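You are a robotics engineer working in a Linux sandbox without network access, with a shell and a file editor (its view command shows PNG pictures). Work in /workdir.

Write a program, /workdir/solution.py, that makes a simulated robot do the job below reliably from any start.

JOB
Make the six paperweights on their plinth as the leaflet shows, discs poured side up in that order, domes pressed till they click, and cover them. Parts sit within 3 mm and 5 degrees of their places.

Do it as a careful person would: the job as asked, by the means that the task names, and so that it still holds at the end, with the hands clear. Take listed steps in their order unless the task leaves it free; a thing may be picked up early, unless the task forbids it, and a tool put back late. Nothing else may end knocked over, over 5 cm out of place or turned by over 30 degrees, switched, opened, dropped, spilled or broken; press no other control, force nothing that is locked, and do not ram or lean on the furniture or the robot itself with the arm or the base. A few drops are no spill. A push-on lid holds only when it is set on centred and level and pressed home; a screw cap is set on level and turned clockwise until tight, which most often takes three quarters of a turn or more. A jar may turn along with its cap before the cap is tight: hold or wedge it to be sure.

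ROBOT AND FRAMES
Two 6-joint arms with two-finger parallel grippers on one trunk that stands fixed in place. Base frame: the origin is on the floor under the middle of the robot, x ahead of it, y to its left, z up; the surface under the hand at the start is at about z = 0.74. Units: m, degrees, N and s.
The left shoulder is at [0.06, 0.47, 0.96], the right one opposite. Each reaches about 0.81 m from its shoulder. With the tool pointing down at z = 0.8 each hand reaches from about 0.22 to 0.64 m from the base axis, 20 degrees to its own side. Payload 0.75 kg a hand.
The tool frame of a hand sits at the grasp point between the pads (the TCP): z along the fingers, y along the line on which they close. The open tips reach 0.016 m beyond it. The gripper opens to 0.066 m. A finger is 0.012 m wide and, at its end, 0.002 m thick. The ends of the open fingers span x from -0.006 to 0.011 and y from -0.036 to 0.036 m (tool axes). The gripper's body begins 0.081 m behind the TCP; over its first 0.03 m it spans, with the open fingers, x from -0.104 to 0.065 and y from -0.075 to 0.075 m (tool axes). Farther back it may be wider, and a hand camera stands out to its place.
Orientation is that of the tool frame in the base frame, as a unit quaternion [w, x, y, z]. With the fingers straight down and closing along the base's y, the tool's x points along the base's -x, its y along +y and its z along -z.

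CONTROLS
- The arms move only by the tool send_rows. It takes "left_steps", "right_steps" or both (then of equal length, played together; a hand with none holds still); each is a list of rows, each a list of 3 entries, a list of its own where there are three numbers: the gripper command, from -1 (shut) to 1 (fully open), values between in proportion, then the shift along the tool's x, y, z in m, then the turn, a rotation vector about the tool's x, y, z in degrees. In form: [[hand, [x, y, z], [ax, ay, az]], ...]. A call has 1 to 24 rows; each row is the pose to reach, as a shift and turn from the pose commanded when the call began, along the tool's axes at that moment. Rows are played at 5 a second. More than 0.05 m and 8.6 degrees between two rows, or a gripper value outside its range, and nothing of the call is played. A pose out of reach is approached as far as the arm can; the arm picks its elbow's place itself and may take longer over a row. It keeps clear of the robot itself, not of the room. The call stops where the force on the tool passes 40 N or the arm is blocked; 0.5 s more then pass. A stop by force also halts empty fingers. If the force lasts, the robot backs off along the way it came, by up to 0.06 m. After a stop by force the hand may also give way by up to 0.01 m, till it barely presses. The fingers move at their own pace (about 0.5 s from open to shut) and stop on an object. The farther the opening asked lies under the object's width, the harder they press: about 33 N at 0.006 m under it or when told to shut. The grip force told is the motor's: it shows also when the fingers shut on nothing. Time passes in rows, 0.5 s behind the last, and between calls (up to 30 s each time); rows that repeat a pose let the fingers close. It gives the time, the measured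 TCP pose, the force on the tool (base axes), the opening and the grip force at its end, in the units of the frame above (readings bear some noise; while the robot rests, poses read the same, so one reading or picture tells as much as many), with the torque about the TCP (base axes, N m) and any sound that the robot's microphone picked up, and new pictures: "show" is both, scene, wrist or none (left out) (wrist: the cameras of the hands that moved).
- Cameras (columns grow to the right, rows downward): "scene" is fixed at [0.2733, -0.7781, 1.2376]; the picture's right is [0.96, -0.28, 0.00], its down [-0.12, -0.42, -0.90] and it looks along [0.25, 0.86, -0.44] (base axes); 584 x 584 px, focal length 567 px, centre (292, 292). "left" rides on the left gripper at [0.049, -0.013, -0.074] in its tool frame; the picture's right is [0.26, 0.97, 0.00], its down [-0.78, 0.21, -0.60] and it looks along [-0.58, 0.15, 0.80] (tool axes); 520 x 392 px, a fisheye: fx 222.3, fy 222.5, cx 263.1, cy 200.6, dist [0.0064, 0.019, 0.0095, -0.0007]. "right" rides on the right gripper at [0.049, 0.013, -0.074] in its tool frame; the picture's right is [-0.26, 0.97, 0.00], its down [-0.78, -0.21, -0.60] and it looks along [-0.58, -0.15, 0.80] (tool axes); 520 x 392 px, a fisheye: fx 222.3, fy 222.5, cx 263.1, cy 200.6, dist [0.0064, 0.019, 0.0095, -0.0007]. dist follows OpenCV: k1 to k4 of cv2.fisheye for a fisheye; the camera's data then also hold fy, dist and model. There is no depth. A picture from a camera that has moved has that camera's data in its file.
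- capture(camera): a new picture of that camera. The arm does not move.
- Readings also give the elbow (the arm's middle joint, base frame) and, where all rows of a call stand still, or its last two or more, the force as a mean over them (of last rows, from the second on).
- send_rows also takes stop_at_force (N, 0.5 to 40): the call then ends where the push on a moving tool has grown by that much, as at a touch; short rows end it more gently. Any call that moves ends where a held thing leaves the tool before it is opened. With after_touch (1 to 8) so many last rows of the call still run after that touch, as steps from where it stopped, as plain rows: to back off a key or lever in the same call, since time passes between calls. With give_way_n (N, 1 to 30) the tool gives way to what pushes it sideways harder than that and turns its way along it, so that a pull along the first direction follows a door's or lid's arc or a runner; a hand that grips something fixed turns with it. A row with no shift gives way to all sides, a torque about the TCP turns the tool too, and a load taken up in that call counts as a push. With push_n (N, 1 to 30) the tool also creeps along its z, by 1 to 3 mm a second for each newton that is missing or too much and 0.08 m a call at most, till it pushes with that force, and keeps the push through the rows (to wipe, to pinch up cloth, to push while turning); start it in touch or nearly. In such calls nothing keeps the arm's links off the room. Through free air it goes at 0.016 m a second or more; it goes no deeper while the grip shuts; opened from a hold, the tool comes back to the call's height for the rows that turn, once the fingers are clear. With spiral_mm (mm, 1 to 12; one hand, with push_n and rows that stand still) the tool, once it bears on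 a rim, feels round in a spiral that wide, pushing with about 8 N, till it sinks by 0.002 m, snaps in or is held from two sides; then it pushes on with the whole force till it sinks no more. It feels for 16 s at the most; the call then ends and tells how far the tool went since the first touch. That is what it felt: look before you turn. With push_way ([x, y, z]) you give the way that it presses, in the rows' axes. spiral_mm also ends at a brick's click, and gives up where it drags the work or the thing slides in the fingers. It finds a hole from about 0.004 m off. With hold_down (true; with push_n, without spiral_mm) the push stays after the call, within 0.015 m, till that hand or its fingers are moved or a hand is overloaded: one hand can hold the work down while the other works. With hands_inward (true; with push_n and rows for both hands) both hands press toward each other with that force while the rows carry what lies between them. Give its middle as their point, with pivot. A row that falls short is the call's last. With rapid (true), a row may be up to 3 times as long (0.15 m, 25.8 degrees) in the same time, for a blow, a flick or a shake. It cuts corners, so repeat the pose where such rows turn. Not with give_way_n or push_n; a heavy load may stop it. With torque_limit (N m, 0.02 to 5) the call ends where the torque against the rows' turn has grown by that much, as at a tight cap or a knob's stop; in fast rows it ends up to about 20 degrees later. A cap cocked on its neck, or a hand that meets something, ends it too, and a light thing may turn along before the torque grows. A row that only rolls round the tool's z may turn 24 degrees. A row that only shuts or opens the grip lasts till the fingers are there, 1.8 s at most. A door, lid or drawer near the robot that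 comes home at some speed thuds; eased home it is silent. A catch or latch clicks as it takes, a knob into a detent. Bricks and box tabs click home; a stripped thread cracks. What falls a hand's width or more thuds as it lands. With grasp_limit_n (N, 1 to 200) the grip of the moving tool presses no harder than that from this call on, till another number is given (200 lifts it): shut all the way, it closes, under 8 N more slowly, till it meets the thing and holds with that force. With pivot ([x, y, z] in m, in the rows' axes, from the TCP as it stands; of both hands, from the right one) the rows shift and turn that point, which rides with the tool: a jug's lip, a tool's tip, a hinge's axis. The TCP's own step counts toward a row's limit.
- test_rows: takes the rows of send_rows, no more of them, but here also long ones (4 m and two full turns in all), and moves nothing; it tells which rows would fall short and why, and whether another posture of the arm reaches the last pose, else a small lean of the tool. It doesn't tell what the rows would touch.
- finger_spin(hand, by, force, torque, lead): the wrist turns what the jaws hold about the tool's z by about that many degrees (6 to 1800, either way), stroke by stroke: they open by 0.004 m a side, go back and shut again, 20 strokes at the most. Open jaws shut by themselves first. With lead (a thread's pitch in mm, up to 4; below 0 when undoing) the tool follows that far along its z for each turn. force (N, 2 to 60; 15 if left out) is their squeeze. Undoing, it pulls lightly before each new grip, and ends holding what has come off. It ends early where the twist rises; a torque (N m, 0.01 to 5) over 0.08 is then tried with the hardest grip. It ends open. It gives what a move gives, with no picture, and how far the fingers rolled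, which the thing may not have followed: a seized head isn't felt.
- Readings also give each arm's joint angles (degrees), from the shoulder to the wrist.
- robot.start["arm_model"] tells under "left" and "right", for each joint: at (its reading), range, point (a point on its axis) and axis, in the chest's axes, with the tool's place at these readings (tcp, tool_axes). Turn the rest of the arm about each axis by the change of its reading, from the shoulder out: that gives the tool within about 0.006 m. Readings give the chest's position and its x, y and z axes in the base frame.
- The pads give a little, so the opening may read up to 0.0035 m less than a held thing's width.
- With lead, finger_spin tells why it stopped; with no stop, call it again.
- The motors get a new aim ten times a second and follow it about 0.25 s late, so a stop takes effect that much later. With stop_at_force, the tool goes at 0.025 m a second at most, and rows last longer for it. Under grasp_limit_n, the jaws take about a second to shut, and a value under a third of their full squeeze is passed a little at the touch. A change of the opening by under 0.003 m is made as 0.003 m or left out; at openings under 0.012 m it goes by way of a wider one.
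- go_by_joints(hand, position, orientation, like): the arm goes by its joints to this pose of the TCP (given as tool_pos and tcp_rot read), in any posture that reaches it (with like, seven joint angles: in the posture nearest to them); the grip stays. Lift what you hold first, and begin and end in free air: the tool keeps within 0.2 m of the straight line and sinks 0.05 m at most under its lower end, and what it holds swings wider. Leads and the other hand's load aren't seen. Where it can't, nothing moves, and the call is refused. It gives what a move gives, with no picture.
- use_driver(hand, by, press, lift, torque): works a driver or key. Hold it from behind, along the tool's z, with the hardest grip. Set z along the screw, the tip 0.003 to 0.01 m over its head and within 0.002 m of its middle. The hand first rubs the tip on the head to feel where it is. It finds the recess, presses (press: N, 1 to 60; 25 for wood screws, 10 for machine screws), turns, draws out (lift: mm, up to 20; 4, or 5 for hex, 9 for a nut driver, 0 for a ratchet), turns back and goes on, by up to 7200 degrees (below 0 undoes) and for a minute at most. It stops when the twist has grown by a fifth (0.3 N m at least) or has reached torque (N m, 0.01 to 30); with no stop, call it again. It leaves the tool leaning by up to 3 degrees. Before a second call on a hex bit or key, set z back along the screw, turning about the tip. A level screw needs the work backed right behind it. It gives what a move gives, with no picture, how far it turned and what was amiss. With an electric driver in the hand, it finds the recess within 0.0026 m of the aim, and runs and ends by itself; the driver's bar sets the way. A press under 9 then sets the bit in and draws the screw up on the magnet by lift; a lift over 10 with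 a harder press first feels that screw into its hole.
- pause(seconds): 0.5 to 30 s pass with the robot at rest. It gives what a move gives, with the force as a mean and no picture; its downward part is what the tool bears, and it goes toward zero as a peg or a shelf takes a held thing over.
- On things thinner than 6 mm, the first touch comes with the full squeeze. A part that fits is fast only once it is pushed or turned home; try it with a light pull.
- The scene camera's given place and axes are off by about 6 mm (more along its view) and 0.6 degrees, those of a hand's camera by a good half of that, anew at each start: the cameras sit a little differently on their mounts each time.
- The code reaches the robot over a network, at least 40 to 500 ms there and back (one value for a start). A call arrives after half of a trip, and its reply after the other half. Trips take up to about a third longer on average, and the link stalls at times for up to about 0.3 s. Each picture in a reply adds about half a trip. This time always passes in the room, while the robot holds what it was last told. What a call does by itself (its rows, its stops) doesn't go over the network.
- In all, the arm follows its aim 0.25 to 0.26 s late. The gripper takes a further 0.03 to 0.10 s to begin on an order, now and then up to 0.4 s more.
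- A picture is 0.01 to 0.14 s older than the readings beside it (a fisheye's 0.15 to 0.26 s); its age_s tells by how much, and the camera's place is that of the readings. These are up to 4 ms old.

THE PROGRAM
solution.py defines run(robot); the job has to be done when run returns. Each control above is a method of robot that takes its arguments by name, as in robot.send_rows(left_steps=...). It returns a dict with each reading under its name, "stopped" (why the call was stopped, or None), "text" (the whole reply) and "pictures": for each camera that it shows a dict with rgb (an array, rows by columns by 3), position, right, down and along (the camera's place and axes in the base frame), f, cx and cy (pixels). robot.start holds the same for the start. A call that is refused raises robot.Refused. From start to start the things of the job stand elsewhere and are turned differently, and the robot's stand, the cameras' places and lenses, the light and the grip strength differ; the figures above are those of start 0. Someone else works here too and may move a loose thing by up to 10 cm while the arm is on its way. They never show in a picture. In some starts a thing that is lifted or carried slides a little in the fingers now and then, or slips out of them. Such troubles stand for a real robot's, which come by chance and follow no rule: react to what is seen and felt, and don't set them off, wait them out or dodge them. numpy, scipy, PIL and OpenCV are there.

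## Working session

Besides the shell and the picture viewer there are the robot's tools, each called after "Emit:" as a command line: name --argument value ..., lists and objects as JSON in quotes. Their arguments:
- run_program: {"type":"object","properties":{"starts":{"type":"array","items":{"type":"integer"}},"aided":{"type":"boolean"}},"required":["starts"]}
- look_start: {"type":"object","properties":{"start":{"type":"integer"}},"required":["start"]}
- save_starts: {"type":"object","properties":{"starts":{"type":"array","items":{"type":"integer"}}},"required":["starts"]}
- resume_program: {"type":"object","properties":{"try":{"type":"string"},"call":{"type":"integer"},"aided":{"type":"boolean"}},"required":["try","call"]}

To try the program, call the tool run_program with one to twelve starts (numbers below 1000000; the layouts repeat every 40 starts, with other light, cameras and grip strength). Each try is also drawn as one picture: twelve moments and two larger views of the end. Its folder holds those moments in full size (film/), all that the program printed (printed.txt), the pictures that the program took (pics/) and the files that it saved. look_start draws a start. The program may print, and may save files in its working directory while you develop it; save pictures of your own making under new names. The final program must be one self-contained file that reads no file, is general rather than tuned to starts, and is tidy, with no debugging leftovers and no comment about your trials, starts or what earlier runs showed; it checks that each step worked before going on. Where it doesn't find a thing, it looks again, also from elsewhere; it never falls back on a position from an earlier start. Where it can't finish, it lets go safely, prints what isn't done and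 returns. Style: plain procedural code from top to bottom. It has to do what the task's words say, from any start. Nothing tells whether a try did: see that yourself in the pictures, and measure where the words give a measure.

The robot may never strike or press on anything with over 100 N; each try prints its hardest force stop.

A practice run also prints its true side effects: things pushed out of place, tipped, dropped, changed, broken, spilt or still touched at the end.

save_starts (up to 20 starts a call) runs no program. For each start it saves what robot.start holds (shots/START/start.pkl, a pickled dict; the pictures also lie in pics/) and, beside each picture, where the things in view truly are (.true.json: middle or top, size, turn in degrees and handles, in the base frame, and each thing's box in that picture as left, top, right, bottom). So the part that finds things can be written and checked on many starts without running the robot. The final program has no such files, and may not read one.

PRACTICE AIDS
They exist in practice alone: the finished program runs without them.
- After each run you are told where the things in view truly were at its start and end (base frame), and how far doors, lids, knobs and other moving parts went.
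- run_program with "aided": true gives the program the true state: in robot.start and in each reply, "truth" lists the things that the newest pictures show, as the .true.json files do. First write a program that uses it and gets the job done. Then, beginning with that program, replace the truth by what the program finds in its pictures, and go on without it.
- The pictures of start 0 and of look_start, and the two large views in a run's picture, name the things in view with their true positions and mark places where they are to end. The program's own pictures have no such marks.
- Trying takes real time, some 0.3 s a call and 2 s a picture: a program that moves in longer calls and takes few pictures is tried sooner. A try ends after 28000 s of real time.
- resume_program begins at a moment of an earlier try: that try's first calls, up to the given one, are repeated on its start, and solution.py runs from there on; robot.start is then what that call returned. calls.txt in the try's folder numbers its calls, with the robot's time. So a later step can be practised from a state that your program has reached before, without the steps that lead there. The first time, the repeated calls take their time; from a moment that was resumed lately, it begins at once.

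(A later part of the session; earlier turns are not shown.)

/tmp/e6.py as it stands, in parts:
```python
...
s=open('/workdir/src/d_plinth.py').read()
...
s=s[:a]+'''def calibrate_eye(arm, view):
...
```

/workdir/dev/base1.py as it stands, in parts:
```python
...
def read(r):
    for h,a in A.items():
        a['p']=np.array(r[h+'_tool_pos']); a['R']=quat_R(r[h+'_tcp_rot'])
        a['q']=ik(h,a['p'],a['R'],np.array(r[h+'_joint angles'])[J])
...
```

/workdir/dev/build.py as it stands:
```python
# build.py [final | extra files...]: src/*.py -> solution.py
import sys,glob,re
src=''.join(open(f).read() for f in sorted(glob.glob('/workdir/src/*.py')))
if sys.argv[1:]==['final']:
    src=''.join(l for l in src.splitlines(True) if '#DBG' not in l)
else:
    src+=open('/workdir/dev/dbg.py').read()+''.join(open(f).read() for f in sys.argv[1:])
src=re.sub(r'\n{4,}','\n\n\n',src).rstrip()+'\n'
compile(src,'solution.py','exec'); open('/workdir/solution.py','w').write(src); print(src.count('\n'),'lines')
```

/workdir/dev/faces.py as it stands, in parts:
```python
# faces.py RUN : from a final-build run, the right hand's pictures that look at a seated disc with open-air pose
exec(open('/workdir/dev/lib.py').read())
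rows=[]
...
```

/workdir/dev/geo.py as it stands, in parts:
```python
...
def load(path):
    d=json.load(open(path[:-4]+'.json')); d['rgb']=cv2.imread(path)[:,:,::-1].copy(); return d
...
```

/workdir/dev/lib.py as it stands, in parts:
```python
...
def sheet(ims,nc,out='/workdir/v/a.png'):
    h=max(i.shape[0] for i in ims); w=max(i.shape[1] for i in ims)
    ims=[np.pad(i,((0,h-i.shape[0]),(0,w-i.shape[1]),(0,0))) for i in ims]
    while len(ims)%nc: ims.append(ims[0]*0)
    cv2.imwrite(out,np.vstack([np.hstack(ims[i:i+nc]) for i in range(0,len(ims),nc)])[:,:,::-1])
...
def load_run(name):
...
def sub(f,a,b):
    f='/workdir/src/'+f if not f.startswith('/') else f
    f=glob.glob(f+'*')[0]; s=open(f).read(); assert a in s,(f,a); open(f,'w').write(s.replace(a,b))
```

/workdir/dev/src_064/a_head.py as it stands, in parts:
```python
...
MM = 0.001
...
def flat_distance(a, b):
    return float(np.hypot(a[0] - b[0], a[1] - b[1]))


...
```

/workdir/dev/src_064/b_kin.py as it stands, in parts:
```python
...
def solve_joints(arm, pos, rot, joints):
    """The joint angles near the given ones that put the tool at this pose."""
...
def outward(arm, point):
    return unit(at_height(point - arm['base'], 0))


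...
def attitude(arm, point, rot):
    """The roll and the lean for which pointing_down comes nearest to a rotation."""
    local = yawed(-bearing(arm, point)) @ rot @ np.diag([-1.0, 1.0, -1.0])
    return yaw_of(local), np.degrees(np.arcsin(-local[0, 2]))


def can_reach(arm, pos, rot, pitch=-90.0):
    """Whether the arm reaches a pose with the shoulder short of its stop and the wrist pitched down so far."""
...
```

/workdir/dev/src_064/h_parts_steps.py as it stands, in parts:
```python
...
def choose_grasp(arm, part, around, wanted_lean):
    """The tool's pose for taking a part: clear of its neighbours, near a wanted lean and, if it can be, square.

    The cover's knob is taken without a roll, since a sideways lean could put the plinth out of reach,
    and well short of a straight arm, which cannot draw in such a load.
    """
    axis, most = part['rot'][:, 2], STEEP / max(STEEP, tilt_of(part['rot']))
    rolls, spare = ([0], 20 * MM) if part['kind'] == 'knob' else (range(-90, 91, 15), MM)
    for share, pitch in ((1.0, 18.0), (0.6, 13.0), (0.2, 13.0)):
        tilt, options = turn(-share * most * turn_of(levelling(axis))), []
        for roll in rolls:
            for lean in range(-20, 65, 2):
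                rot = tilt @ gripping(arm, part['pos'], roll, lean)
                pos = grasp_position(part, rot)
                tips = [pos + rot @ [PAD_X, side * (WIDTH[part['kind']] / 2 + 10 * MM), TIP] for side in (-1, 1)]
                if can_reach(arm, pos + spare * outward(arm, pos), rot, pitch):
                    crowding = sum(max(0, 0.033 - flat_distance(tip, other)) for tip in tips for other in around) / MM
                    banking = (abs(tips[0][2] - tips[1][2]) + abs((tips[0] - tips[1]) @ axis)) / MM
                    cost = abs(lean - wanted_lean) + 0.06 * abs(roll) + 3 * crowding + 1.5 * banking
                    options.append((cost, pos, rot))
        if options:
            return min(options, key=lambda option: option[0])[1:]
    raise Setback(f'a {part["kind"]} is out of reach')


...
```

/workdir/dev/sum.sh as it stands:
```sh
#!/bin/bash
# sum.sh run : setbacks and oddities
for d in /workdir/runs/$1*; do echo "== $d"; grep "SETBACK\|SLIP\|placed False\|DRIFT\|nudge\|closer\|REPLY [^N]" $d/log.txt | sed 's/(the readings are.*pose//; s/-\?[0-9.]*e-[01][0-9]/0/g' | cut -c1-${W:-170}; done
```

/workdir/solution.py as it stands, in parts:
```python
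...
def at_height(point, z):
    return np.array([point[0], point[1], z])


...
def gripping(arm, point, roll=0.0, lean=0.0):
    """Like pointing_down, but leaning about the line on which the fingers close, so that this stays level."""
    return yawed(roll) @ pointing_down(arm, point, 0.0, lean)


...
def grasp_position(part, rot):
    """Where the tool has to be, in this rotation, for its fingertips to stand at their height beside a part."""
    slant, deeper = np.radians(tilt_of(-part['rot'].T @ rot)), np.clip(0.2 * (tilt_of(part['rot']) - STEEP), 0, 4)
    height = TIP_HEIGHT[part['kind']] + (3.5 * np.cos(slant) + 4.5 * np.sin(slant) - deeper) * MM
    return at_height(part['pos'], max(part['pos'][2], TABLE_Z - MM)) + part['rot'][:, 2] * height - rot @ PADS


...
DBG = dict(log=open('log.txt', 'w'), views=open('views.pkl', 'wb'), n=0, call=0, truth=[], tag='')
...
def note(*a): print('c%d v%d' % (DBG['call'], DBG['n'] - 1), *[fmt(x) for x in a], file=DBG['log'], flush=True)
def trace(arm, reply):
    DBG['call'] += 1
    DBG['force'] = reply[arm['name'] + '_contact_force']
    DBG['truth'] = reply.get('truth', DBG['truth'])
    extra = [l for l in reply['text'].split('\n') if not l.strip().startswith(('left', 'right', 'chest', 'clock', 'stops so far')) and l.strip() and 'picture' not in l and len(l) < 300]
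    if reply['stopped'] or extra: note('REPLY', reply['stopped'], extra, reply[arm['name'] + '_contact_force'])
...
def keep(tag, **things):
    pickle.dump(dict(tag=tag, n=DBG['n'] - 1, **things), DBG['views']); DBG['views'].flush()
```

Emit:
run_program --starts '[30,35,39,24]' --aided false

```text
start 30: the program ran to its end; ended at 867 s after 426 calls; force stops 0; side effects: none; picture: runs/066_start30/film.png
truly, at the start (base frame, m): slate plinth middle [0.547, -0.004, 0.752], turned 0.0 degrees; metal setting middle [0.489, 0.272, 0.758], turned -40.0 degrees; teal poured disc middle [0.484, -0.281, 0.759], turned -91.0 degrees; metal setting middle [0.503, 0.202, 0.758], turned -90.0 degrees; orange poured disc middle [0.542, -0.282, 0.759], turned -91.0 degrees; metal setting middle [0.565, 0.28, 0.758], turned 69.0 degrees; purple poured disc middle [0.486, -0.157, 0.759], turned -91.0 degrees; metal setting middle [0.575, 0.202, 0.758], turned -90.0 degrees; yellow poured disc middle [0.543, -0.22, 0.759], turned -91.0 degrees; metal setting middle [0.647, 0.274, 0.758], turned -90.0 degrees; blue poured disc middle [0.544, -0.158, 0.759], turned -91.0 degrees; metal setting middle [0.638, 0.204, 0.758], turned 30.0 degrees; pink poured disc middle [0.485, -0.219, 0.759], turned -91.0 degrees; clear cover middle [0.668, -0.222, 0.784], turned -91.0 degrees; glass dome middle [0.482, 0.435, 0.76], turned 91.0 degrees; glass dome middle [0.503, 0.346, 0.76], turned -90.0 degrees
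truly, at the end (base frame, m): slate plinth middle [0.34, 0.0, 0.752], turned 0.0 degrees; metal setting middle [0.274, 0.031, 0.77], turned -79.0 degrees; teal poured disc middle [0.407, -0.034, 0.775], turned -61.0 degrees; metal setting middle [0.34, 0.032, 0.77], turned -118.0 degrees; orange poured disc middle [0.34, -0.034, 0.775], turned -57.0 degrees; metal setting middle [0.406, 0.032, 0.77], turned 38.0 degrees; purple poured disc middle [0.276, -0.034, 0.775], turned 15.0 degrees; metal setting middle [0.275, -0.034, 0.77], turned -131.0 degrees; yellow poured disc middle [0.406, 0.032, 0.775], turned -61.0 degrees; metal setting middle [0.407, -0.034, 0.77], turned -128.0 degrees; blue poured disc middle [0.34, 0.031, 0.775], turned -64.0 degrees; metal setting middle [0.341, -0.034, 0.77], turned -4.0 degrees; pink poured disc middle [0.275, 0.031, 0.775], turned -54.0 degrees; clear cover middle [0.339, 0.0, 0.791], turned 0.0 degrees; glass dome middle [0.274, 0.031, 0.784], turned 33.0 degrees; glass dome middle [0.34, 0.032, 0.784], turned -131.0 degrees

start 35: the program ran to its end; ended at 1092 s after 472 calls; force stops 0; side effects: none; picture: runs/066_start35/film.png
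truly, at the start (base frame, m): slate plinth middle [0.512, -0.024, 0.752], turned 76.0 degrees; metal setting middle [0.503, 0.224, 0.758], turned -90.0 degrees; teal poured disc middle [0.492, -0.374, 0.759], turned -89.0 degrees; metal setting middle [0.503, 0.152, 0.758], turned -90.0 degrees; orange poured disc middle [0.55, -0.373, 0.759], turned -89.0 degrees; metal setting middle [0.575, 0.224, 0.758], turned -90.0 degrees; purple poured disc middle [0.49, -0.25, 0.759], turned -89.0 degrees; metal setting middle [0.575, 0.152, 0.758], turned -90.0 degrees; yellow poured disc middle [0.549, -0.311, 0.759], turned -89.0 degrees; metal setting middle [0.647, 0.224, 0.758], turned -90.0 degrees; blue poured disc middle [0.548, -0.249, 0.759], turned -89.0 degrees; metal setting middle [0.693, 0.107, 0.755], turned 111.0 degrees; pink poured disc middle [0.491, -0.312, 0.759], turned -89.0 degrees; clear cover middle [0.674, -0.309, 0.784], turned -89.0 degrees; glass dome middle [0.503, 0.368, 0.76], turned -90.0 degrees; glass dome middle [0.503, 0.296, 0.76], turned -90.0 degrees
truly, at the end (base frame, m): slate plinth middle [0.319, -0.007, 0.752], turned 61.0 degrees; metal setting middle [0.258, -0.05, 0.77], turned -131.0 degrees; teal poured disc middle [0.38, 0.036, 0.775], turned -52.0 degrees; metal setting middle [0.291, 0.008, 0.77], turned -112.0 degrees; orange poured disc middle [0.35, -0.023, 0.775], turned -41.0 degrees; metal setting middle [0.324, 0.068, 0.77], turned -127.0 degrees; purple poured disc middle [0.316, -0.083, 0.775], turned -61.0 degrees; metal setting middle [0.316, -0.082, 0.77], turned -126.0 degrees; yellow poured disc middle [0.324, 0.067, 0.775], turned -34.0 degrees; metal setting middle [0.349, -0.023, 0.77], turned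 -120.0 degrees; blue poured disc middle [0.291, 0.007, 0.775], turned -47.0 degrees; metal setting middle [0.38, 0.035, 0.77], turned 20.0 degrees; pink poured disc middle [0.259, -0.051, 0.775], turned -49.0 degrees; clear cover middle [0.319, -0.008, 0.791], turned -120.0 degrees; glass dome middle [0.291, 0.008, 0.784], turned -138.0 degrees; glass dome middle [0.258, -0.05, 0.784], turned -123.0 degrees

start 39: the program ran to its end; ended at 908 s after 419 calls; force stops 0; side effects: none; picture: runs/066_start39/film.png
truly, at the start (base frame, m): slate plinth middle [0.529, 0.012, 0.752], turned 173.0 degrees; metal setting middle [0.453, 0.274, 0.758], turned -90.0 degrees; teal poured disc middle [0.434, -0.274, 0.759], turned -97.0 degrees; metal setting middle [0.453, 0.202, 0.758], turned -90.0 degrees; orange poured disc middle [0.492, -0.281, 0.759], turned -97.0 degrees; metal setting middle [0.525, 0.274, 0.758], turned -90.0 degrees; purple poured disc middle [0.449, -0.151, 0.759], turned -97.0 degrees; metal setting middle [0.52, 0.194, 0.758], turned -30.0 degrees; yellow poured disc middle [0.499, -0.219, 0.759], turned -97.0 degrees; metal setting middle [0.587, 0.282, 0.758], turned -114.0 degrees; blue poured disc middle [0.507, -0.158, 0.759], turned -97.0 degrees; metal setting middle [0.597, 0.202, 0.758], turned -90.0 degrees; pink poured disc middle [0.442, -0.212, 0.759], turned -97.0 degrees; clear cover middle [0.623, -0.234, 0.784], turned -97.0 degrees; glass dome middle [0.453, 0.418, 0.76], turned -90.0 degrees; glass dome middle [0.453, 0.346, 0.76], turned -90.0 degrees
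truly, at the end (base frame, m): slate plinth middle [0.353, 0.012, 0.752], turned 176.0 degrees; metal setting middle [0.418, -0.025, 0.77], turned -120.0 degrees; teal poured disc middle [0.29, 0.05, 0.775], turned -56.0 degrees; metal setting middle [0.352, -0.021, 0.77], turned -120.0 degrees; orange poured disc middle [0.357, 0.044, 0.775], turned -58.0 degrees; metal setting middle [0.285, -0.018, 0.77], turned -131.0 degrees; purple poured disc middle [0.422, 0.04, 0.775], turned -133.0 degrees; metal setting middle [0.422, 0.04, 0.77], turned -46.0 degrees; yellow poured disc middle [0.285, -0.017, 0.775], turned -52.0 degrees; metal setting middle [0.356, 0.044, 0.77], turned -153.0 degrees; blue poured disc middle [0.352, -0.021, 0.775], turned -79.0 degrees; metal setting middle [0.29, 0.05, 0.77], turned -119.0 degrees; pink poured disc middle [0.419, -0.025, 0.775], turned -81.0 degrees; clear cover middle [0.353, 0.011, 0.791], turned -4.0 degrees; glass dome middle [0.418, -0.025, 0.784], turned -135.0 degrees; glass dome middle [0.352, -0.021, 0.784], turned -131.0 degrees

start 24: the program ran to its end; ended at 982 s after 420 calls; force stops 0; side effects: none; picture: runs/066_start24/film.png
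truly, at the start (base frame, m): slate plinth middle [0.513, -0.033, 0.752], turned -129.0 degrees; metal setting middle [0.468, 0.237, 0.758], turned 179.0 degrees; teal poured disc middle [0.49, -0.357, 0.759], turned -90.0 degrees; metal setting middle [0.557, 0.154, 0.758], turned -69.0 degrees; orange poured disc middle [0.548, -0.357, 0.759], turned -90.0 degrees; metal setting middle [0.575, 0.224, 0.758], turned -90.0 degrees; purple poured disc middle [0.49, -0.233, 0.759], turned -90.0 degrees; metal setting middle [0.624, 0.158, 0.758], turned -167.0 degrees; yellow poured disc middle [0.548, -0.295, 0.759], turned -90.0 degrees; metal setting middle [0.647, 0.224, 0.758], turned -90.0 degrees; blue poured disc middle [0.548, -0.233, 0.759], turned -90.0 degrees; metal setting middle [0.693, 0.112, 0.755], turned 96.0 degrees; pink poured disc middle [0.49, -0.295, 0.759], turned -90.0 degrees; clear cover middle [0.673, -0.295, 0.784], turned -90.0 degrees; glass dome middle [0.491, 0.37, 0.76], turned -172.0 degrees; glass dome middle [0.503, 0.296, 0.76], turned -90.0 degrees
truly, at the end (base frame, m): slate plinth middle [0.338, 0.007, 0.752], turned -143.0 degrees; metal setting middle [0.266, -0.008, 0.77], turned 141.0 degrees; teal poured disc middle [0.41, 0.023, 0.775], turned -50.0 degrees; metal setting middle [0.373, 0.073, 0.77], turned -87.0 degrees; orange poured disc middle [0.358, -0.02, 0.775], turned -46.0 degrees; metal setting middle [0.319, 0.032, 0.77], turned -130.0 degrees; purple poured disc middle [0.306, -0.06, 0.775], turned -2.0 degrees; metal setting middle [0.358, -0.02, 0.77], turned 168.0 degrees; yellow poured disc middle [0.373, 0.073, 0.775], turned -47.0 degrees; metal setting middle [0.305, -0.061, 0.77], turned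 -132.0 degrees; blue poured disc middle [0.318, 0.033, 0.775], turned -54.0 degrees; metal setting middle [0.411, 0.022, 0.77], turned 138.0 degrees; pink poured disc middle [0.265, -0.008, 0.775], turned -47.0 degrees; clear cover middle [0.339, 0.008, 0.791], turned 37.0 degrees; glass dome middle [0.266, -0.008, 0.784], turned 135.0 degrees; glass dome middle [0.319, 0.032, 0.784], turned -131.0 degrees
```

```bash
cd /workdir; bash dev/sum.sh 066 | cut -c1-220; for s in 35 24; do echo "== $s"; awk '/===== setting teal/{p=1} /===== disc/{p=0} p' runs/066_start$s/log.txt | grep "closer\|hover\|shut\|SETBACK\|SLIP\|placed" | cut -c1-190; done
```

```text
== /workdir/runs/066_start24
c99 v35 closer setting [379.0 112.9 728.9] 0.243 21.0
c114 v42 closer setting [380.0 113.4 727.2] 0.283 17.4
c131 v49 closer setting [380.0 119.8 731.7] 0.32 0.453
c134 v52 closer setting [521.6 524.1 742.4] 0.231 0.566
c136 v54 closer setting [364.3 132.9 734.8] 0.338 50.8
c139 v57 closer setting [468.9 -32.2 730.7] 0.228 0.652
c140 v58 closer setting [698.8 123.4 740.5] 0.441 24.2
c145 v59 SETBACK the setting needs another grip
c199 v77 placed False disc blue blue (0.584 44 [-0.51 -0.32 -0.43] 0) (0.756 44 [1.20 -0.80 5.01] 9.2)
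c232 v91 closer orange [544.7 -366.1 751.1] 0.698 0.356
== /workdir/runs/066_start30
c74 v27 closer setting [567.7 288.9 748.0] 0.515 1.6
c122 v47 closer setting [430.8 82.1 742.3] 0.339 50.4
c139 v54 closer setting [439.5 75.1 731.4] 0.319 31.3
c154 v60 SETBACK the setting needs another grip
== /workdir/runs/066_start35
c97 v36 SETBACK the setting is not where it was seen
c116 v45 closer setting [524.7 506.0 732.2] 0.25 0.294
c120 v49 closer setting [689.7 92.2 744.8] 0.401 21.3
c120 v49 SETBACK a setting is out of reach
c122 v51 closer setting [688.9 92.4 744.7] 0.435 21.4
c122 v51 SETBACK a setting is out of reach
c129 v58 closer setting [417.0 35.1 718.9] 0.338 40.4
c132 v61 closer setting [308.9 101.0 763.8] 0.296 23.5
c134 v63 SETBACK a setting is out of reach
c136 v65 closer setting [689.9 92.2 744.8] 0.439 21.2
c136 v65 SETBACK a setting is out of reach
c141 v70 closer setting [519.2 504.6 747.9] 0.23 0.357
c144 v73 closer setting [406.0 48.2 758.1] 0.342 3.6
c147 v76 closer setting [309.4 100.7 761.4] 0.322 20.7
c150 v78 SETBACK a setting is out of reach
c152 v80 closer setting [690.0 91.5 744.3] 0.429 20.8
c152 v80 SETBACK a setting is out of reach
c159 v87 closer setting [405.9 58.9 768.5] 0.351 46.7
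c162 v90 closer setting [302.0 96.8 765.0] 0.302 38.7
c166 v93 closer setting [689.2 93.2 747.9] 0.429 17.7
c166 v93 SETBACK a setting is out of reach
c168 v95 closer setting [690.0 91.8 744.7] 0.422 21.4
c168 v95 SETBACK a setting is out of reach
c175 v102 closer setting [423.0 50.5 732.8] 0.299 50.9
c178 v105 closer setting [309.1 108.6 767.2] 0.295 0.0816
c180 v107 closer setting [284.0 486.2 733.0] 0.308 53.0
c186 v109 SETBACK the setting needs another grip
c314 v151 REPLY stopped in row 7 (left hand): the held thing left the tool; the commanded pose is now the measured one (stopped in row 7 (left hand): the held thing left 
c314 v151 SLIP [452.5 268.5 835.2]
c447 v185 DRIFT [0.07 1.23 -2.07 -0.04 1.06 -0.14]
== /workdir/runs/066_start39
c112 v39 REPLY stopped in row 5 (left hand): the held thing left the tool; the commanded pose is now the measured one (stopped in row 5 (left hand): the held thing left t
c112 v39 SLIP [554.0 243.7 836.0]
c342 v110 REPLY stopped in row 6 (left hand): the held thing left the tool; the commanded pose is now the measured one (stopped in row 6 (left hand): the held thing left 
c342 v110 SLIP [550.4 350.6 833.3]
c370 v118 SETBACK the dome is not where it was seen
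== 35
c116 v45 closer setting [524.7 506.0 732.2] 0.25 0.294
c120 v49 closer setting [689.7 92.2 744.8] 0.401 21.3
c120 v49 SETBACK a setting is out of reach
c122 v51 closer setting [688.9 92.4 744.7] 0.435 21.4
c122 v51 SETBACK a setting is out of reach
c129 v58 closer setting [417.0 35.1 718.9] 0.338 40.4
c132 v61 closer setting [308.9 101.0 763.8] 0.296 23.5
c134 v63 SETBACK a setting is out of reach
c136 v65 closer setting [689.9 92.2 744.8] 0.439 21.2
c136 v65 SETBACK a setting is out of reach
c141 v70 closer setting [519.2 504.6 747.9] 0.23 0.357
c144 v73 closer setting [406.0 48.2 758.1] 0.342 3.6
c147 v76 closer setting [309.4 100.7 761.4] 0.322 20.7
c150 v78 SETBACK a setting is out of reach
c152 v80 closer setting [690.0 91.5 744.3] 0.429 20.8
c152 v80 SETBACK a setting is out of reach
c159 v87 closer setting [405.9 58.9 768.5] 0.351 46.7
c162 v90 closer setting [302.0 96.8 765.0] 0.302 38.7
c166 v93 closer setting [689.2 93.2 747.9] 0.429 17.7
c166 v93 SETBACK a setting is out of reach
c168 v95 closer setting [690.0 91.8 744.7] 0.422 21.4
c168 v95 SETBACK a setting is out of reach
c175 v102 closer setting [423.0 50.5 732.8] 0.299 50.9
c178 v105 closer setting [309.1 108.6 767.2] 0.295 0.0816
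c180 v107 closer setting [284.0 486.2 733.0] 0.308 53.0
c182 v109 hover setting  0.421 167 [-0.04 -0.53 0.93] [689.1 93.8 748.7] tilt 19.5 (0.309 51.7) (0.0737 0.137 0.421 0.363)
c186 v109 shut [0.06 -0.88 0.66] 40.7 plan [13.6 1.20 15.6]
c186 v109 SETBACK the setting needs another grip
c193 v111 hover setting  0.564 192 [-3.08 0.62 8.74] [315.1 332.8 739.3] tilt 0.169 (-2.43e-15 2.0) (0.0133 0.0769 0.564 0.612)
c197 v111 shut [0.93 -0.18 0.88] 40.3 plan [2.28 0.27 21.3]
c217 v118 placed True setting teal setting (0.571 173 [-0.33 -0.53 -0.16] 1.71e-06) (0.573 171 [-0.42 -0.69 0.04] 0.261)
== 24
c131 v49 closer setting [380.0 119.8 731.7] 0.32 0.453
c134 v52 closer setting [521.6 524.1 742.4] 0.231 0.566
c136 v54 closer setting [364.3 132.9 734.8] 0.338 50.8
c139 v57 closer setting [468.9 -32.2 730.7] 0.228 0.652
c140 v58 closer setting [698.8 123.4 740.5] 0.441 24.2
c141 v59 hover setting  0.464 167 [2.50 2.02 3.87] [701.3 125.4 744.4] tilt 20.8 (1.2 49.5) (0.023 0.126 0.464 0.205)
c145 v59 shut [0.08 0.35 0.04] 40.6 plan [13.4 0.05 16.5]
c145 v59 SETBACK the setting needs another grip
c152 v61 hover setting  0.606 192 [0.63 1.55 0.50] [307.3 319.5 738.3] tilt 0.828 (1.56e-16 -0) (0.0102 0.0864 0.606 0.634)
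c156 v61 shut [0.75 0.69 0.85] 40.7 plan [2.15 -0.74 21.8]
c164 v64 placed True setting teal setting (0.597 172 [-0.58 -1.42 -0.41] 1.21e-06) (0.609 171 [-0.76 -1.52 -0.67] 0.818)
```

```bash
cd /workdir && grep -v "miss\|drag" runs/066_start30/log.txt | head -24 | cut -c1-150; cat > /tmp/r.py <<'EOF'
exec(open('/workdir/dev/lib.py').read())
sub('h_parts',"for share, pitch in ((1.0, 18.0), (0.6, 13.0), (0.2, 13.0)):","for share, pitch in ((1.0, 18.0), (0.6, 13.0), (0.2, 13.0), (0.0, 10.5), (0.0, 8.0)):")
exec(open('/workdir/dev/lib.py').read())
V,K=load_run('066_start35')
k=[k for k in K if k['tag']=='hover' and k['n']==109][0]; st=[s for s in K if s['tag']=='state'][5]; arm=st['job']['arms']['left']; f=k['fit']
print('errors',arm['errors'],'dist',flat_distance(f['pos'],arm['base']))
for d in range(-6,20,2):
    p=dict(f,pos=f['pos']+d*MM*outward(arm,f['pos']))
    try:
        pos,rot=choose_grasp(arm,p,[],0); j=solve_joints(arm,pos,rot,np.array([-30,70,40,0,20,0.])*[1,1,1,1,1,1]+0*arm['joints'])
        j=solve_joints(arm,pos,rot,V[109]['arm']['joints']+arm['errors'])-arm['errors']
        low=min((pos+rot@np.array([x,y,-0.081]))[2] for x in (0.065,) for y in (-0.075,0.075))
        print(d,round(flat_distance(p['pos'],arm['base']),3),np.round(attitude(arm,pos,rot)),j.round(1),'body z',round(low,3))
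    except Setback as e: print(d,e)
EOF
python3 /tmp/r.py; python3 - <<'EOF'
exec(open('/workdir/dev/lib.py').read())
ims=[]
for n in '065 071 074 076 077 082 085 088'.split():
    im=cv2.imread(f'/workdir/runs/065_start39/pics/{n}_left.png')[::-1,::-1,::-1][80:392,100:420].copy(); cv2.putText(im,n,(3,14),0,0.5,(0,255,255),1); ims.append(im)
sheet(ims,4)
EOF
```

```text
c0 v-1 ANCHOR right [0.00 0.20 0.17 -0.02 -0.13 0.02]
c2 v-1 ANCHOR left [-0.01 0.28 -0.04 -0.00 0.09 0.02]
c4 v0 eye left 0.771 [-1.03 2.40 4.58]
c4 v0 search ((0.686 404 11.6) (0.672 404 11.7) (0.673 404 11.9) (0.426 398 6.9))
c4 v0 joints left [0.02 -0.09 -0.72 -0.23 -0.24] [544.6 -4.90 -4.85] rms [0.05]
c5 v1 sight 0.749 351 [4.03 2.50 -0.44]
c5 v1 joints left [-0.10 0.10 -2.26 -0.32 3.39] [553.7 3.23 -1.45] rms [0.34 0.42]
c6 v2 sight 0.745 390 [0.11 0.16 -0.05]
c6 v2 joints left [-0.15 0.21 -2.27 -0.41 3.79] [553.8 3.27 -1.02] rms [0.30 0.38 0.24]
c7 v3 pinch 0.676 341 [1.35 -1.43 0.87] (46.4 16.3) 0.022
c19 v4 search ((0.709 396 14.4) (0.711 395 13.6) (0.714 396 14.6) (0.424 404 5.4))
c19 v4 joints left [-0.39 0.70 -2.27 -0.71 3.91] [467.5 4.28 -0.17] rms [0.25 0.41 0.23 0.23]
c20 v5 pinch 0.706 332 [1.12 -1.03 0.07] (53.3 1.2) 0.022
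c33 v6 search ((0.694 400 12.2) (0.675 400 11.9) (0.681 400 12.5) (0.456 341 4.3))
c33 v6 joints left [-0.36 0.64 -2.31 -0.68 3.85] [347.1 4.43 0.65] rms [0.24 0.42 0.24 0.25 0.19]
c34 v7 sight 0.743 318 [0.37 -0.07 -0.34]
c34 v7 joints left [-0.41 0.69 -2.31 -0.64 3.82] [347.3 4.72 -179.4] rms [0.26 0.40 0.25 0.27 0.20 0.13]
c35 v8 sight 0.727 320 [0.14 -0.11 0.07]
c35 v8 joints left [-0.38 0.66 -2.32 -0.64 3.85] [347.5 4.54 -179.4] rms [0.25 0.40 0.25 0.27 0.19 0.16 0.10]
c36 v9 sight 0.737 363 [-0.00 -0.02 0.31]
c36 v9 joints left [-0.36 0.64 -2.30 -0.67 3.84] [347.5 4.32 -179.3] rms [0.25 0.41 0.24 0.26 0.19 0.21 0.10 0.19]
c39 v10 eye right 0.683 [0.32 -0.14 0.06]
c39 v10 search ((0.706 375 19.8) (0.7 376 18.9) (0.69 373 19.0) (0.486 300 2.8))
c39 v10 joints right [0.12 -0.12 -0.29 -0.53 -0.06] [345.1 -0.11 179.1] rms [0.04]
errors [ 0.   -0.94  1.09  2.74 -1.29 -2.83] dist 0.7330062036773299
-6 0.727 [-1. 48.] [31.  67.9 45.5 -4.4 19.5  4. ] body z 0.775
-4 0.729 [-1. 48.] [31.  68.5 44.2 -4.4 20.2  3.9] body z 0.775
-2 0.731 [-1. 50.] [31.  68.3 45.7 -4.6 16.9  4.2] body z 0.771
0 0.733 [ 0. 52.] [30.9 68.4 46.6 -2.8 14.2  2.9] body z 0.768
2 0.735 [ 0. 54.] [30.9 68.5 47.7 -2.9 11.   2.9] body z 0.764
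4 a setting is out of reach
6 a setting is out of reach
8 a setting is out of reach
10 a setting is out of reach
12 a setting is out of reach
14 a setting is out of reach
16 a setting is out of reach
18 a setting is out of reach
```

View /workdir/v/a.png

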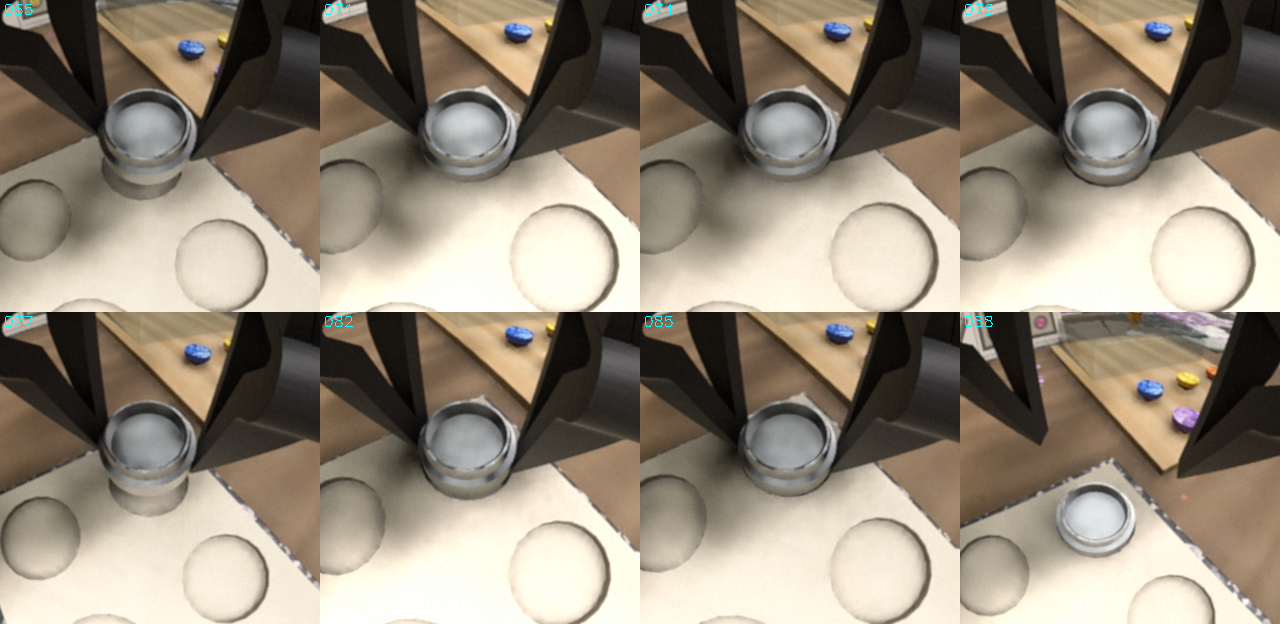

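```bash
cd /workdir && cat > /tmp/e.py <<'EOF'
exec(open('/workdir/dev/lib.py').read())
sub('h_parts',"for share, pitch in ((1.0, 18.0), (0.6, 13.0), (0.2, 13.0), (0.0, 10.5), (0.0, 8.0)):","for share, pitch, farther in ((1.0, 18, 0), (0.6, 13, 0), (0.2, 13, 0), (0.0, 12, 4), (0.0, 12, 8)):")
sub('h_parts',"can_reach(arm, pos + spare * outward(arm, pos), rot, pitch)","can_reach(arm, pos + (spare - farther * MM) * outward(arm, pos), rot, pitch)")
sub('h_parts','''    The cover's knob is taken without a roll,''','''    For a far part, the hand follows its tilt less, and at last the arm stretches a little farther than usual.
    The cover's knob is taken without a roll,''')
EOF
python3 /tmp/e.py; sed -i '/^sub(/d' /tmp/r.py; python3 /tmp/r.py; cat dev/exp28.py dev/res.py; grep -n "=====" runs/066_start35/log.txt | head -9
```

```text
errors [ 0.   -0.94  1.09  2.74 -1.29 -2.83] dist 0.7330062036773299
-6 0.727 [-1. 48.] [31.  67.9 45.5 -4.4 19.5  4. ] body z 0.775
-4 0.729 [-1. 48.] [31.  68.5 44.2 -4.4 20.2  3.9] body z 0.775
-2 0.731 [-1. 50.] [31.  68.3 45.7 -4.6 16.9  4.2] body z 0.771
0 0.733 [ 0. 50.] [30.9 69.  44.  -2.8 18.1  2.9] body z 0.772
2 0.735 [ 0. 50.] [30.9 69.7 42.7 -2.8 18.8  2.9] body z 0.772
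4 0.737 [ 0. 52.] [30.9 69.6 44.1 -2.8 15.5  2.9] body z 0.768
6 0.739 [ 0. 50.] [30.9 71.  39.9 -2.8 20.2  2.8] body z 0.772
8 0.741 [ 0. 52.] [30.9 70.9 41.4 -2.8 16.9  2.9] body z 0.768
10 a setting is out of reach
12 a setting is out of reach
14 a setting is out of reach
16 a setting is out of reach
18 a setting is out of reach
def run(robot):
    job = resume(robot, RUN, CALL)
    arm = job['arms']['right' if KIND == 'disc' else 'left']
    for colour in PLACES:
        if KIND not in job['made'].get(colour, []):
            break
    if FLIP:
        job['mistaken'], job['in the way'] = [], []
        take(robot, arm, job, find_part(robot, arm, job, KIND, colour if KIND == 'disc' else KIND), 0)
        real = SHAPES['upturned ' + KIND], 0, dict(TURNING)
        SHAPES['upturned ' + KIND] = SHAPES[KIND]
        TURNING[KIND] = (0,) + TURNING[KIND][1:]
        turn_over(robot, arm, job, colour if KIND == 'disc' else KIND)
        SHAPES['upturned ' + KIND] = real[0]
        TURNING.update(real[2])
    add_part(robot, arm, job, KIND, colour)
    park(robot, arm)
def resume(robot,name,call):
    with open('/workdir/runs/%s/views.pkl'%name,'rb') as f:
        while True:
            e=pickle.load(f)
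            if e.get('tag')=='state' and e['call']==call: break
    DBG['call']=call; job=e['job']
    if 'arms' not in job: job['arms']=e['arms']
    for a in job['arms'].values(): read_arm(a,robot.start); a.setdefault('clicked',False); a.setdefault('wary',False)
    if 'feet' not in job: job['feet']={c:at_height(m['setting'],0) for c,m in job['made'].items()}; job['made']={c:list(m) for c,m in job['made'].items()}
    return job
69:c35 v12 ===== setting pink
96:c49 v18 ===== setting blue
123:c64 v23 ===== setting yellow
152:c81 v28 ===== setting purple
177:c94 v33 ===== setting orange
185:c97 v36 ===== setting orange
212:c112 v41 ===== setting teal
230:c120 v49 ===== setting teal
236:c122 v51 ===== setting teal
```

```bash
cd /workdir && cat > /tmp/c.py <<'EOF'
RUN,CALL,KIND,FLIP='066_start35',112,'setting',False
EOF
python3 dev/build.py dev/res.py /tmp/c.py dev/exp28.py && python3 - <<'EOF'
s=open('/workdir/solution.py').read()
a="((1.0, 18, 0), (0.6, 13, 0), (0.2, 13, 0), (0.0, 12, 4), (0.0, 12, 8))"
assert a in s
# experiment: far parts may only use the fullest stretch
s=s.replace(a,"(((0.0, 20, 8), (0.0, 17, 8), (0.0, 14, 8)) if part['pos'][0] > 0.65 else "+a+")")
open('/workdir/solution.py','w').write(s)
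EOF
```

```text
1868 lines
```

Emit:
resume_program --try "066_start35" --call 112 --aided false

```text
start 35: the program ran to its end; ended at 369 s after 48 calls; force stops 0; side effects: none; picture: runs/067_start35/film.png
truly, at the start (base frame, m): slate plinth middle [0.512, -0.024, 0.752], turned 76.0 degrees; metal setting middle [0.503, 0.224, 0.758], turned -90.0 degrees; teal poured disc middle [0.492, -0.374, 0.759], turned -89.0 degrees; metal setting middle [0.503, 0.152, 0.758], turned -90.0 degrees; orange poured disc middle [0.55, -0.373, 0.759], turned -89.0 degrees; metal setting middle [0.575, 0.224, 0.758], turned -90.0 degrees; purple poured disc middle [0.49, -0.25, 0.759], turned -89.0 degrees; metal setting middle [0.575, 0.152, 0.758], turned -90.0 degrees; yellow poured disc middle [0.549, -0.311, 0.759], turned -89.0 degrees; metal setting middle [0.647, 0.224, 0.758], turned -90.0 degrees; blue poured disc middle [0.548, -0.249, 0.759], turned -89.0 degrees; metal setting middle [0.693, 0.107, 0.755], turned 111.0 degrees; pink poured disc middle [0.491, -0.312, 0.759], turned -89.0 degrees; clear cover middle [0.674, -0.309, 0.784], turned -89.0 degrees; glass dome middle [0.503, 0.368, 0.76], turned -90.0 degrees; glass dome middle [0.503, 0.296, 0.76], turned -90.0 degrees
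truly, at the end (base frame, m): slate plinth middle [0.319, -0.007, 0.752], turned 61.0 degrees; metal setting middle [0.258, -0.047, 0.77], turned -130.0 degrees; teal poured disc middle [0.492, -0.374, 0.759], turned -89.0 degrees; metal setting middle [0.29, 0.011, 0.77], turned -116.0 degrees; orange poured disc middle [0.55, -0.373, 0.759], turned -89.0 degrees; metal setting middle [0.322, 0.067, 0.77], turned -124.0 degrees; purple poured disc middle [0.49, -0.25, 0.759], turned -89.0 degrees; metal setting middle [0.315, -0.079, 0.77], turned -124.0 degrees; yellow poured disc middle [0.549, -0.311, 0.759], turned -89.0 degrees; metal setting middle [0.347, -0.022, 0.77], turned -120.0 degrees; blue poured disc middle [0.548, -0.249, 0.759], turned -89.0 degrees; metal setting middle [0.379, 0.036, 0.77], turned 33.0 degrees; pink poured disc middle [0.491, -0.312, 0.759], turned -89.0 degrees; clear cover middle [0.674, -0.309, 0.784], turned -89.0 degrees; glass dome middle [0.503, 0.368, 0.76], turned -90.0 degrees; glass dome middle [0.503, 0.296, 0.76], turned -90.0 degrees
```

```bash
cd /workdir; grep -v survey runs/067_start35/log.txt | awk '/closer setting .6[89]/{p=1} p' | head -24 | cut -c1-190; cp -r src dev/src_068; python3 dev/build.py final && python3 dev/lint.py 120; grep -c "DBG\|note(\|keep(\|trace(" solution.py; diff dev/final_064.py solution.py; cp solution.py dev/final_068.py
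```

```text
c120 v7 closer setting [689.1 93.7 747.7] 0.43 17.8
c121 v7    miss [0.09 0.32 -1.07 0.04 0.33 0.02] [2.64 -1.19 3.07] (-12.4 6.7 4.1)
c121 v8 hover setting  0.436 168 [2.40 -3.80 -2.72] [691.6 89.9 745.0] tilt 19.8 (-0.000731 46.0) (0.0733 0.116 0.436 0.416)
c122 v8 DRIFT [-0.04 -3.57 5.58 0.76 -2.53 -0.64]
c122 v8    miss [-0.04 -3.57 5.58 0.76 -2.53 -0.64] [-3.99 -1.11 10.1] (-17.4 9.4 4.0)
c123 v8 DRIFT [0.03 -2.83 -0.60 -0.59 -2.22 0.61]
c123 v8    miss [0.03 -2.83 -0.60 -0.59 -2.22 0.61] [16.1 0.13 47.0] (-0.3 0.9 1.6)
c124 v8 DRIFT [-0.05 -3.13 0.48 -0.41 -2.81 0.39]
c124 v8    miss [-0.05 -3.13 0.48 -0.41 -2.81 0.39] [14.3 0.74 44.2] (8.1 -4.1 -0.3)
c125 v8 DRIFT [-0.09 -3.06 -0.80 0.81 -1.71 -0.88]
c125 v8    miss [-0.09 -3.06 -0.80 0.81 -1.71 -0.88] [16.3 -0.25 50.1] (-19.0 11.3 3.8)
c126 v8 DRIFT [0.08 -3.30 -0.24 -0.60 -2.10 0.70]
c126 v8    miss [0.08 -3.30 -0.24 -0.60 -2.10 0.70] [15.9 -0.52 50.1] (-2.6 2.2 3.6)
c127 v8 DRIFT [0.07 -3.41 1.35 -0.42 -2.77 0.58]
c127 v8    miss [0.07 -3.41 1.35 -0.42 -2.77 0.58] [11.9 -0.82 41.0] (9.2 -3.5 -0.5)
c128 v8 DRIFT [-0.05 -2.90 -1.72 0.80 -1.41 -0.91]
c128 v8    miss [-0.05 -2.90 -1.72 0.80 -1.41 -0.91] [18.4 -0.63 54.5] (-21.3 13.0 4.3)
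c129 v8 DRIFT [-0.11 -2.89 3.18 0.41 -1.19 -0.25]
c129 v8    miss [-0.11 -2.89 3.18 0.41 -1.19 -0.25] [-1.94 0.51 15.7] (23.4 -14.3 -8.4)
c129 v8 SETBACK the fingers do not get down beside the setting
c129 v8 ===== setting teal
c130 v8    miss [-0.07 -2.66 2.76 0.47 -0.80 -0.62] [-3.47 -0.02 14.5] (6.2 -3.7 -7.0)
c130 v8 ANCHOR left [-0.02 0.04 -1.80 0.09 0.08 -0.01]
c132 v8    miss [-0.07 -0.42 0.13 0.20 -0.19 -0.18] [0.50 0.18 4.23] (12.6 -7.0 -4.6)
1753 lines
0 long []
0
1093a1094,1095
>         if flat_distance(hand['plinth'][0], pos) > 0.04:
>             raise PlinthMoved('the plinth does not stay where it is drawn')
1171a1174
>     For a far part, the hand follows its tilt less, and at last the arm stretches a little farther than usual.
1177c1180
<     for share, pitch in ((1.0, 18.0), (0.6, 13.0), (0.2, 13.0)):
---
>     for share, pitch, farther in ((1.0, 18, 0), (0.6, 13, 0), (0.2, 13, 0), (0.0, 12, 4), (0.0, 12, 8)):
1184c1187
<                 if can_reach(arm, pos + spare * outward(arm, pos), rot, pitch):
---
>                 if can_reach(arm, pos + (spare - farther * MM) * outward(arm, pos), rot, pitch):
```

```bash
cd /workdir && cat > /tmp/e.py <<'EOF'
exec(open('/workdir/dev/lib.py').read())
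sub('h_parts',"for share, pitch, farther in ((1.0, 18, 0), (0.6, 13, 0), (0.2, 13, 0), (0.0, 12, 4), (0.0, 12, 8)):","for share, pitch in ((1.0, 18.0), (0.6, 13.0), (0.2, 13.0)):")
sub('h_parts',"can_reach(arm, pos + (spare - farther * MM) * outward(arm, pos), rot, pitch)","can_reach(arm, pos + spare * outward(arm, pos), rot, pitch)")
sub('h_parts','''    For a far part, the hand follows its tilt less, and at last the arm stretches a little farther than usual.
''','')
EOF
python3 /tmp/e.py; python3 dev/build.py final; cp solution.py dev/final_068.py; cat > /tmp/g.py <<'EOF'
exec(open('/workdir/dev/lib.py').read())
V,K=load_run('066_start35'); f=[k for k in K if k['tag']=='hover' and k['n']==109][0]['fit']
print(f['pos'],f['rot'][:,2])
out=[]
for d in sorted(glob.glob('/workdir/runs/05[47]*_start*')+glob.glob('/workdir/runs/06[136]*_start*')):
    with open(d+'/views.pkl','rb') as fh:
        while True:
            try: e=pickle.load(fh)
            except Exception: e=None; break
            if e.get('tag')=='state': break
    if e is None: continue
    arm=e['job']['arms']['left']; far=0
    for r in range(748,700,-2):
        p=dict(f,pos=at_height(arm['base'],0.746)+r*MM*outward(arm,f['pos']))
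        if any(can_reach(arm,grasp_position(p,rot)+MM*outward(arm,p['pos']),rot,13) for rot in [gripping(arm,p['pos'],0,l) for l in range(40,65,2)]): far=r; break
    out.append((round(arm['errors'][1],1),far))
print(sorted(out))
EOF
python3 /tmp/g.py; grep -h "closer setting .\(6[89]\|70\)\|hover setting.*\[\(6[89]\|70\)[0-9]\." runs/0[56]*/log.txt | grep -o "\[\(6[89]\|70\)[0-9]\.[0-9] [0-9.]* [0-9.]*\]" | sort -u | head -40 | tr '\n' ' '; python3 - <<'EOF'
import json,glob,numpy as np
for s in range(20):
    t=json.load(open(glob.glob(f'/workdir/shots/{s}/**/*scene*.true.json',recursive=True)[0]))['things']
    print(s,[(x['name'][-7:],round(float(np.hypot(x['centre'][0]-.06,x['centre'][1]-.47)),3),x['tilt']) for x in t if ('setting' in x['name'] or 'dome' in x['name']) and np.hypot(x['centre'][0]-.06,x['centre'][1]-.47)>0.68],end=' ')
EOF
```

```text
1752 lines
[0.69 0.09 0.75] [ 0.28 -0.19  0.94]
[(np.float64(-0.9), 730), (np.float64(-0.7), 730), (np.float64(-0.7), 730), (np.float64(-0.7), 730), (np.float64(-0.7), 730), (np.float64(-0.6), 730), (np.float64(-0.6), 730), (np.float64(-0.6), 730), (np.float64(-0.6), 730), (np.float64(-0.6), 730), (np.float64(-0.5), 730), (np.float64(-0.5), 730), (np.float64(-0.5), 730), (np.float64(-0.5), 734), (np.float64(-0.5), 734), (np.float64(-0.5), 734), (np.float64(-0.5), 734), (np.float64(-0.5), 734), (np.float64(-0.5), 734), (np.float64(-0.5), 734), (np.float64(-0.4), 734), (np.float64(-0.4), 734), (np.float64(-0.4), 734), (np.float64(-0.4), 734), (np.float64(-0.4), 734), (np.float64(-0.4), 734), (np.float64(-0.4), 734), (np.float64(-0.4), 734), (np.float64(-0.4), 734), (np.float64(-0.4), 734), (np.float64(-0.3), 734), (np.float64(-0.3), 734), (np.float64(-0.3), 734), (np.float64(-0.3), 734), (np.float64(-0.3), 734), (np.float64(-0.3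), 734), (np.float64(-0.3), 734), (np.float64(-0.3), 734), (np.float64(-0.3), 734), (np.float64(-0.3), 734), (np.float64(-0.3), 734), (np.float64(-0.2), 734), (np.float64(-0.2), 734), (np.float64(-0.2), 734), (np.float64(-0.2), 734), (np.float64(-0.2), 734), (np.float64(-0.2), 734), (np.float64(-0.1), 734), (np.float64(-0.1), 734), (np.float64(-0.1), 734), (np.float64(0.2), 736), (np.float64(0.2), 736)]
[680.0 144.6 764.1] [687.0 126.9 746.4] [688.3 127.0 745.8] [688.9 92.4 744.7] [689.1 143.3 753.2] [689.1 93.7 747.7] [689.1 93.8 748.7] [689.2 93.2 747.9] [689.4 92.4 746.9] [689.5 150.3 752.3] [689.5 275.2 751.3] [689.7 92.2 744.8] [689.9 149.0 750.3] [689.9 92.2 744.8] [690.0 91.5 744.3] [690.0 91.7 744.7] [690.0 91.8 744.7] [690.3 203.1 751.0] [690.5 149.0 750.2] [690.6 135.7 751.6] [690.8 134.9 754.7] [690.8 149.4 750.0] [691.0 274.1 751.1] [691.2 202.7 750.8] [691.5 202.2 750.8] [691.5 274.3 750.1] [691.6 89.9 745.0] [692.7 138.1 745.9] [692.8 137.0 745.2] [695.8 139.3 742.6] [696.4 242.8 746.3] [697.4 241.7 745.4] [698.3 242.4 744.8] [698.7 137.4 744.6] [698.7 170.2 746.9] [698.8 123.4 740.5] [699.4 170.1 746.9] [700.5 168.3 747.0] [701.3 125.4 744.4] [702.3 133.8 753.3] 0 [] 1 [('setting', 0.691, 0)] 2 [('setting', 0.72, 0)] 3 [('setting', 0.683, 0), ('setting', 0.712, 0)] 4 [] 5 [] 6 [] 7 [] 8 [('setting', 0.721, 17)] 9 [] 10 [] 11 [] 12 [] 13 [('setting', 0.691, 0)] 14 [] 15 [] 16 [] 17 [] 18 [] 19 [] 
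```

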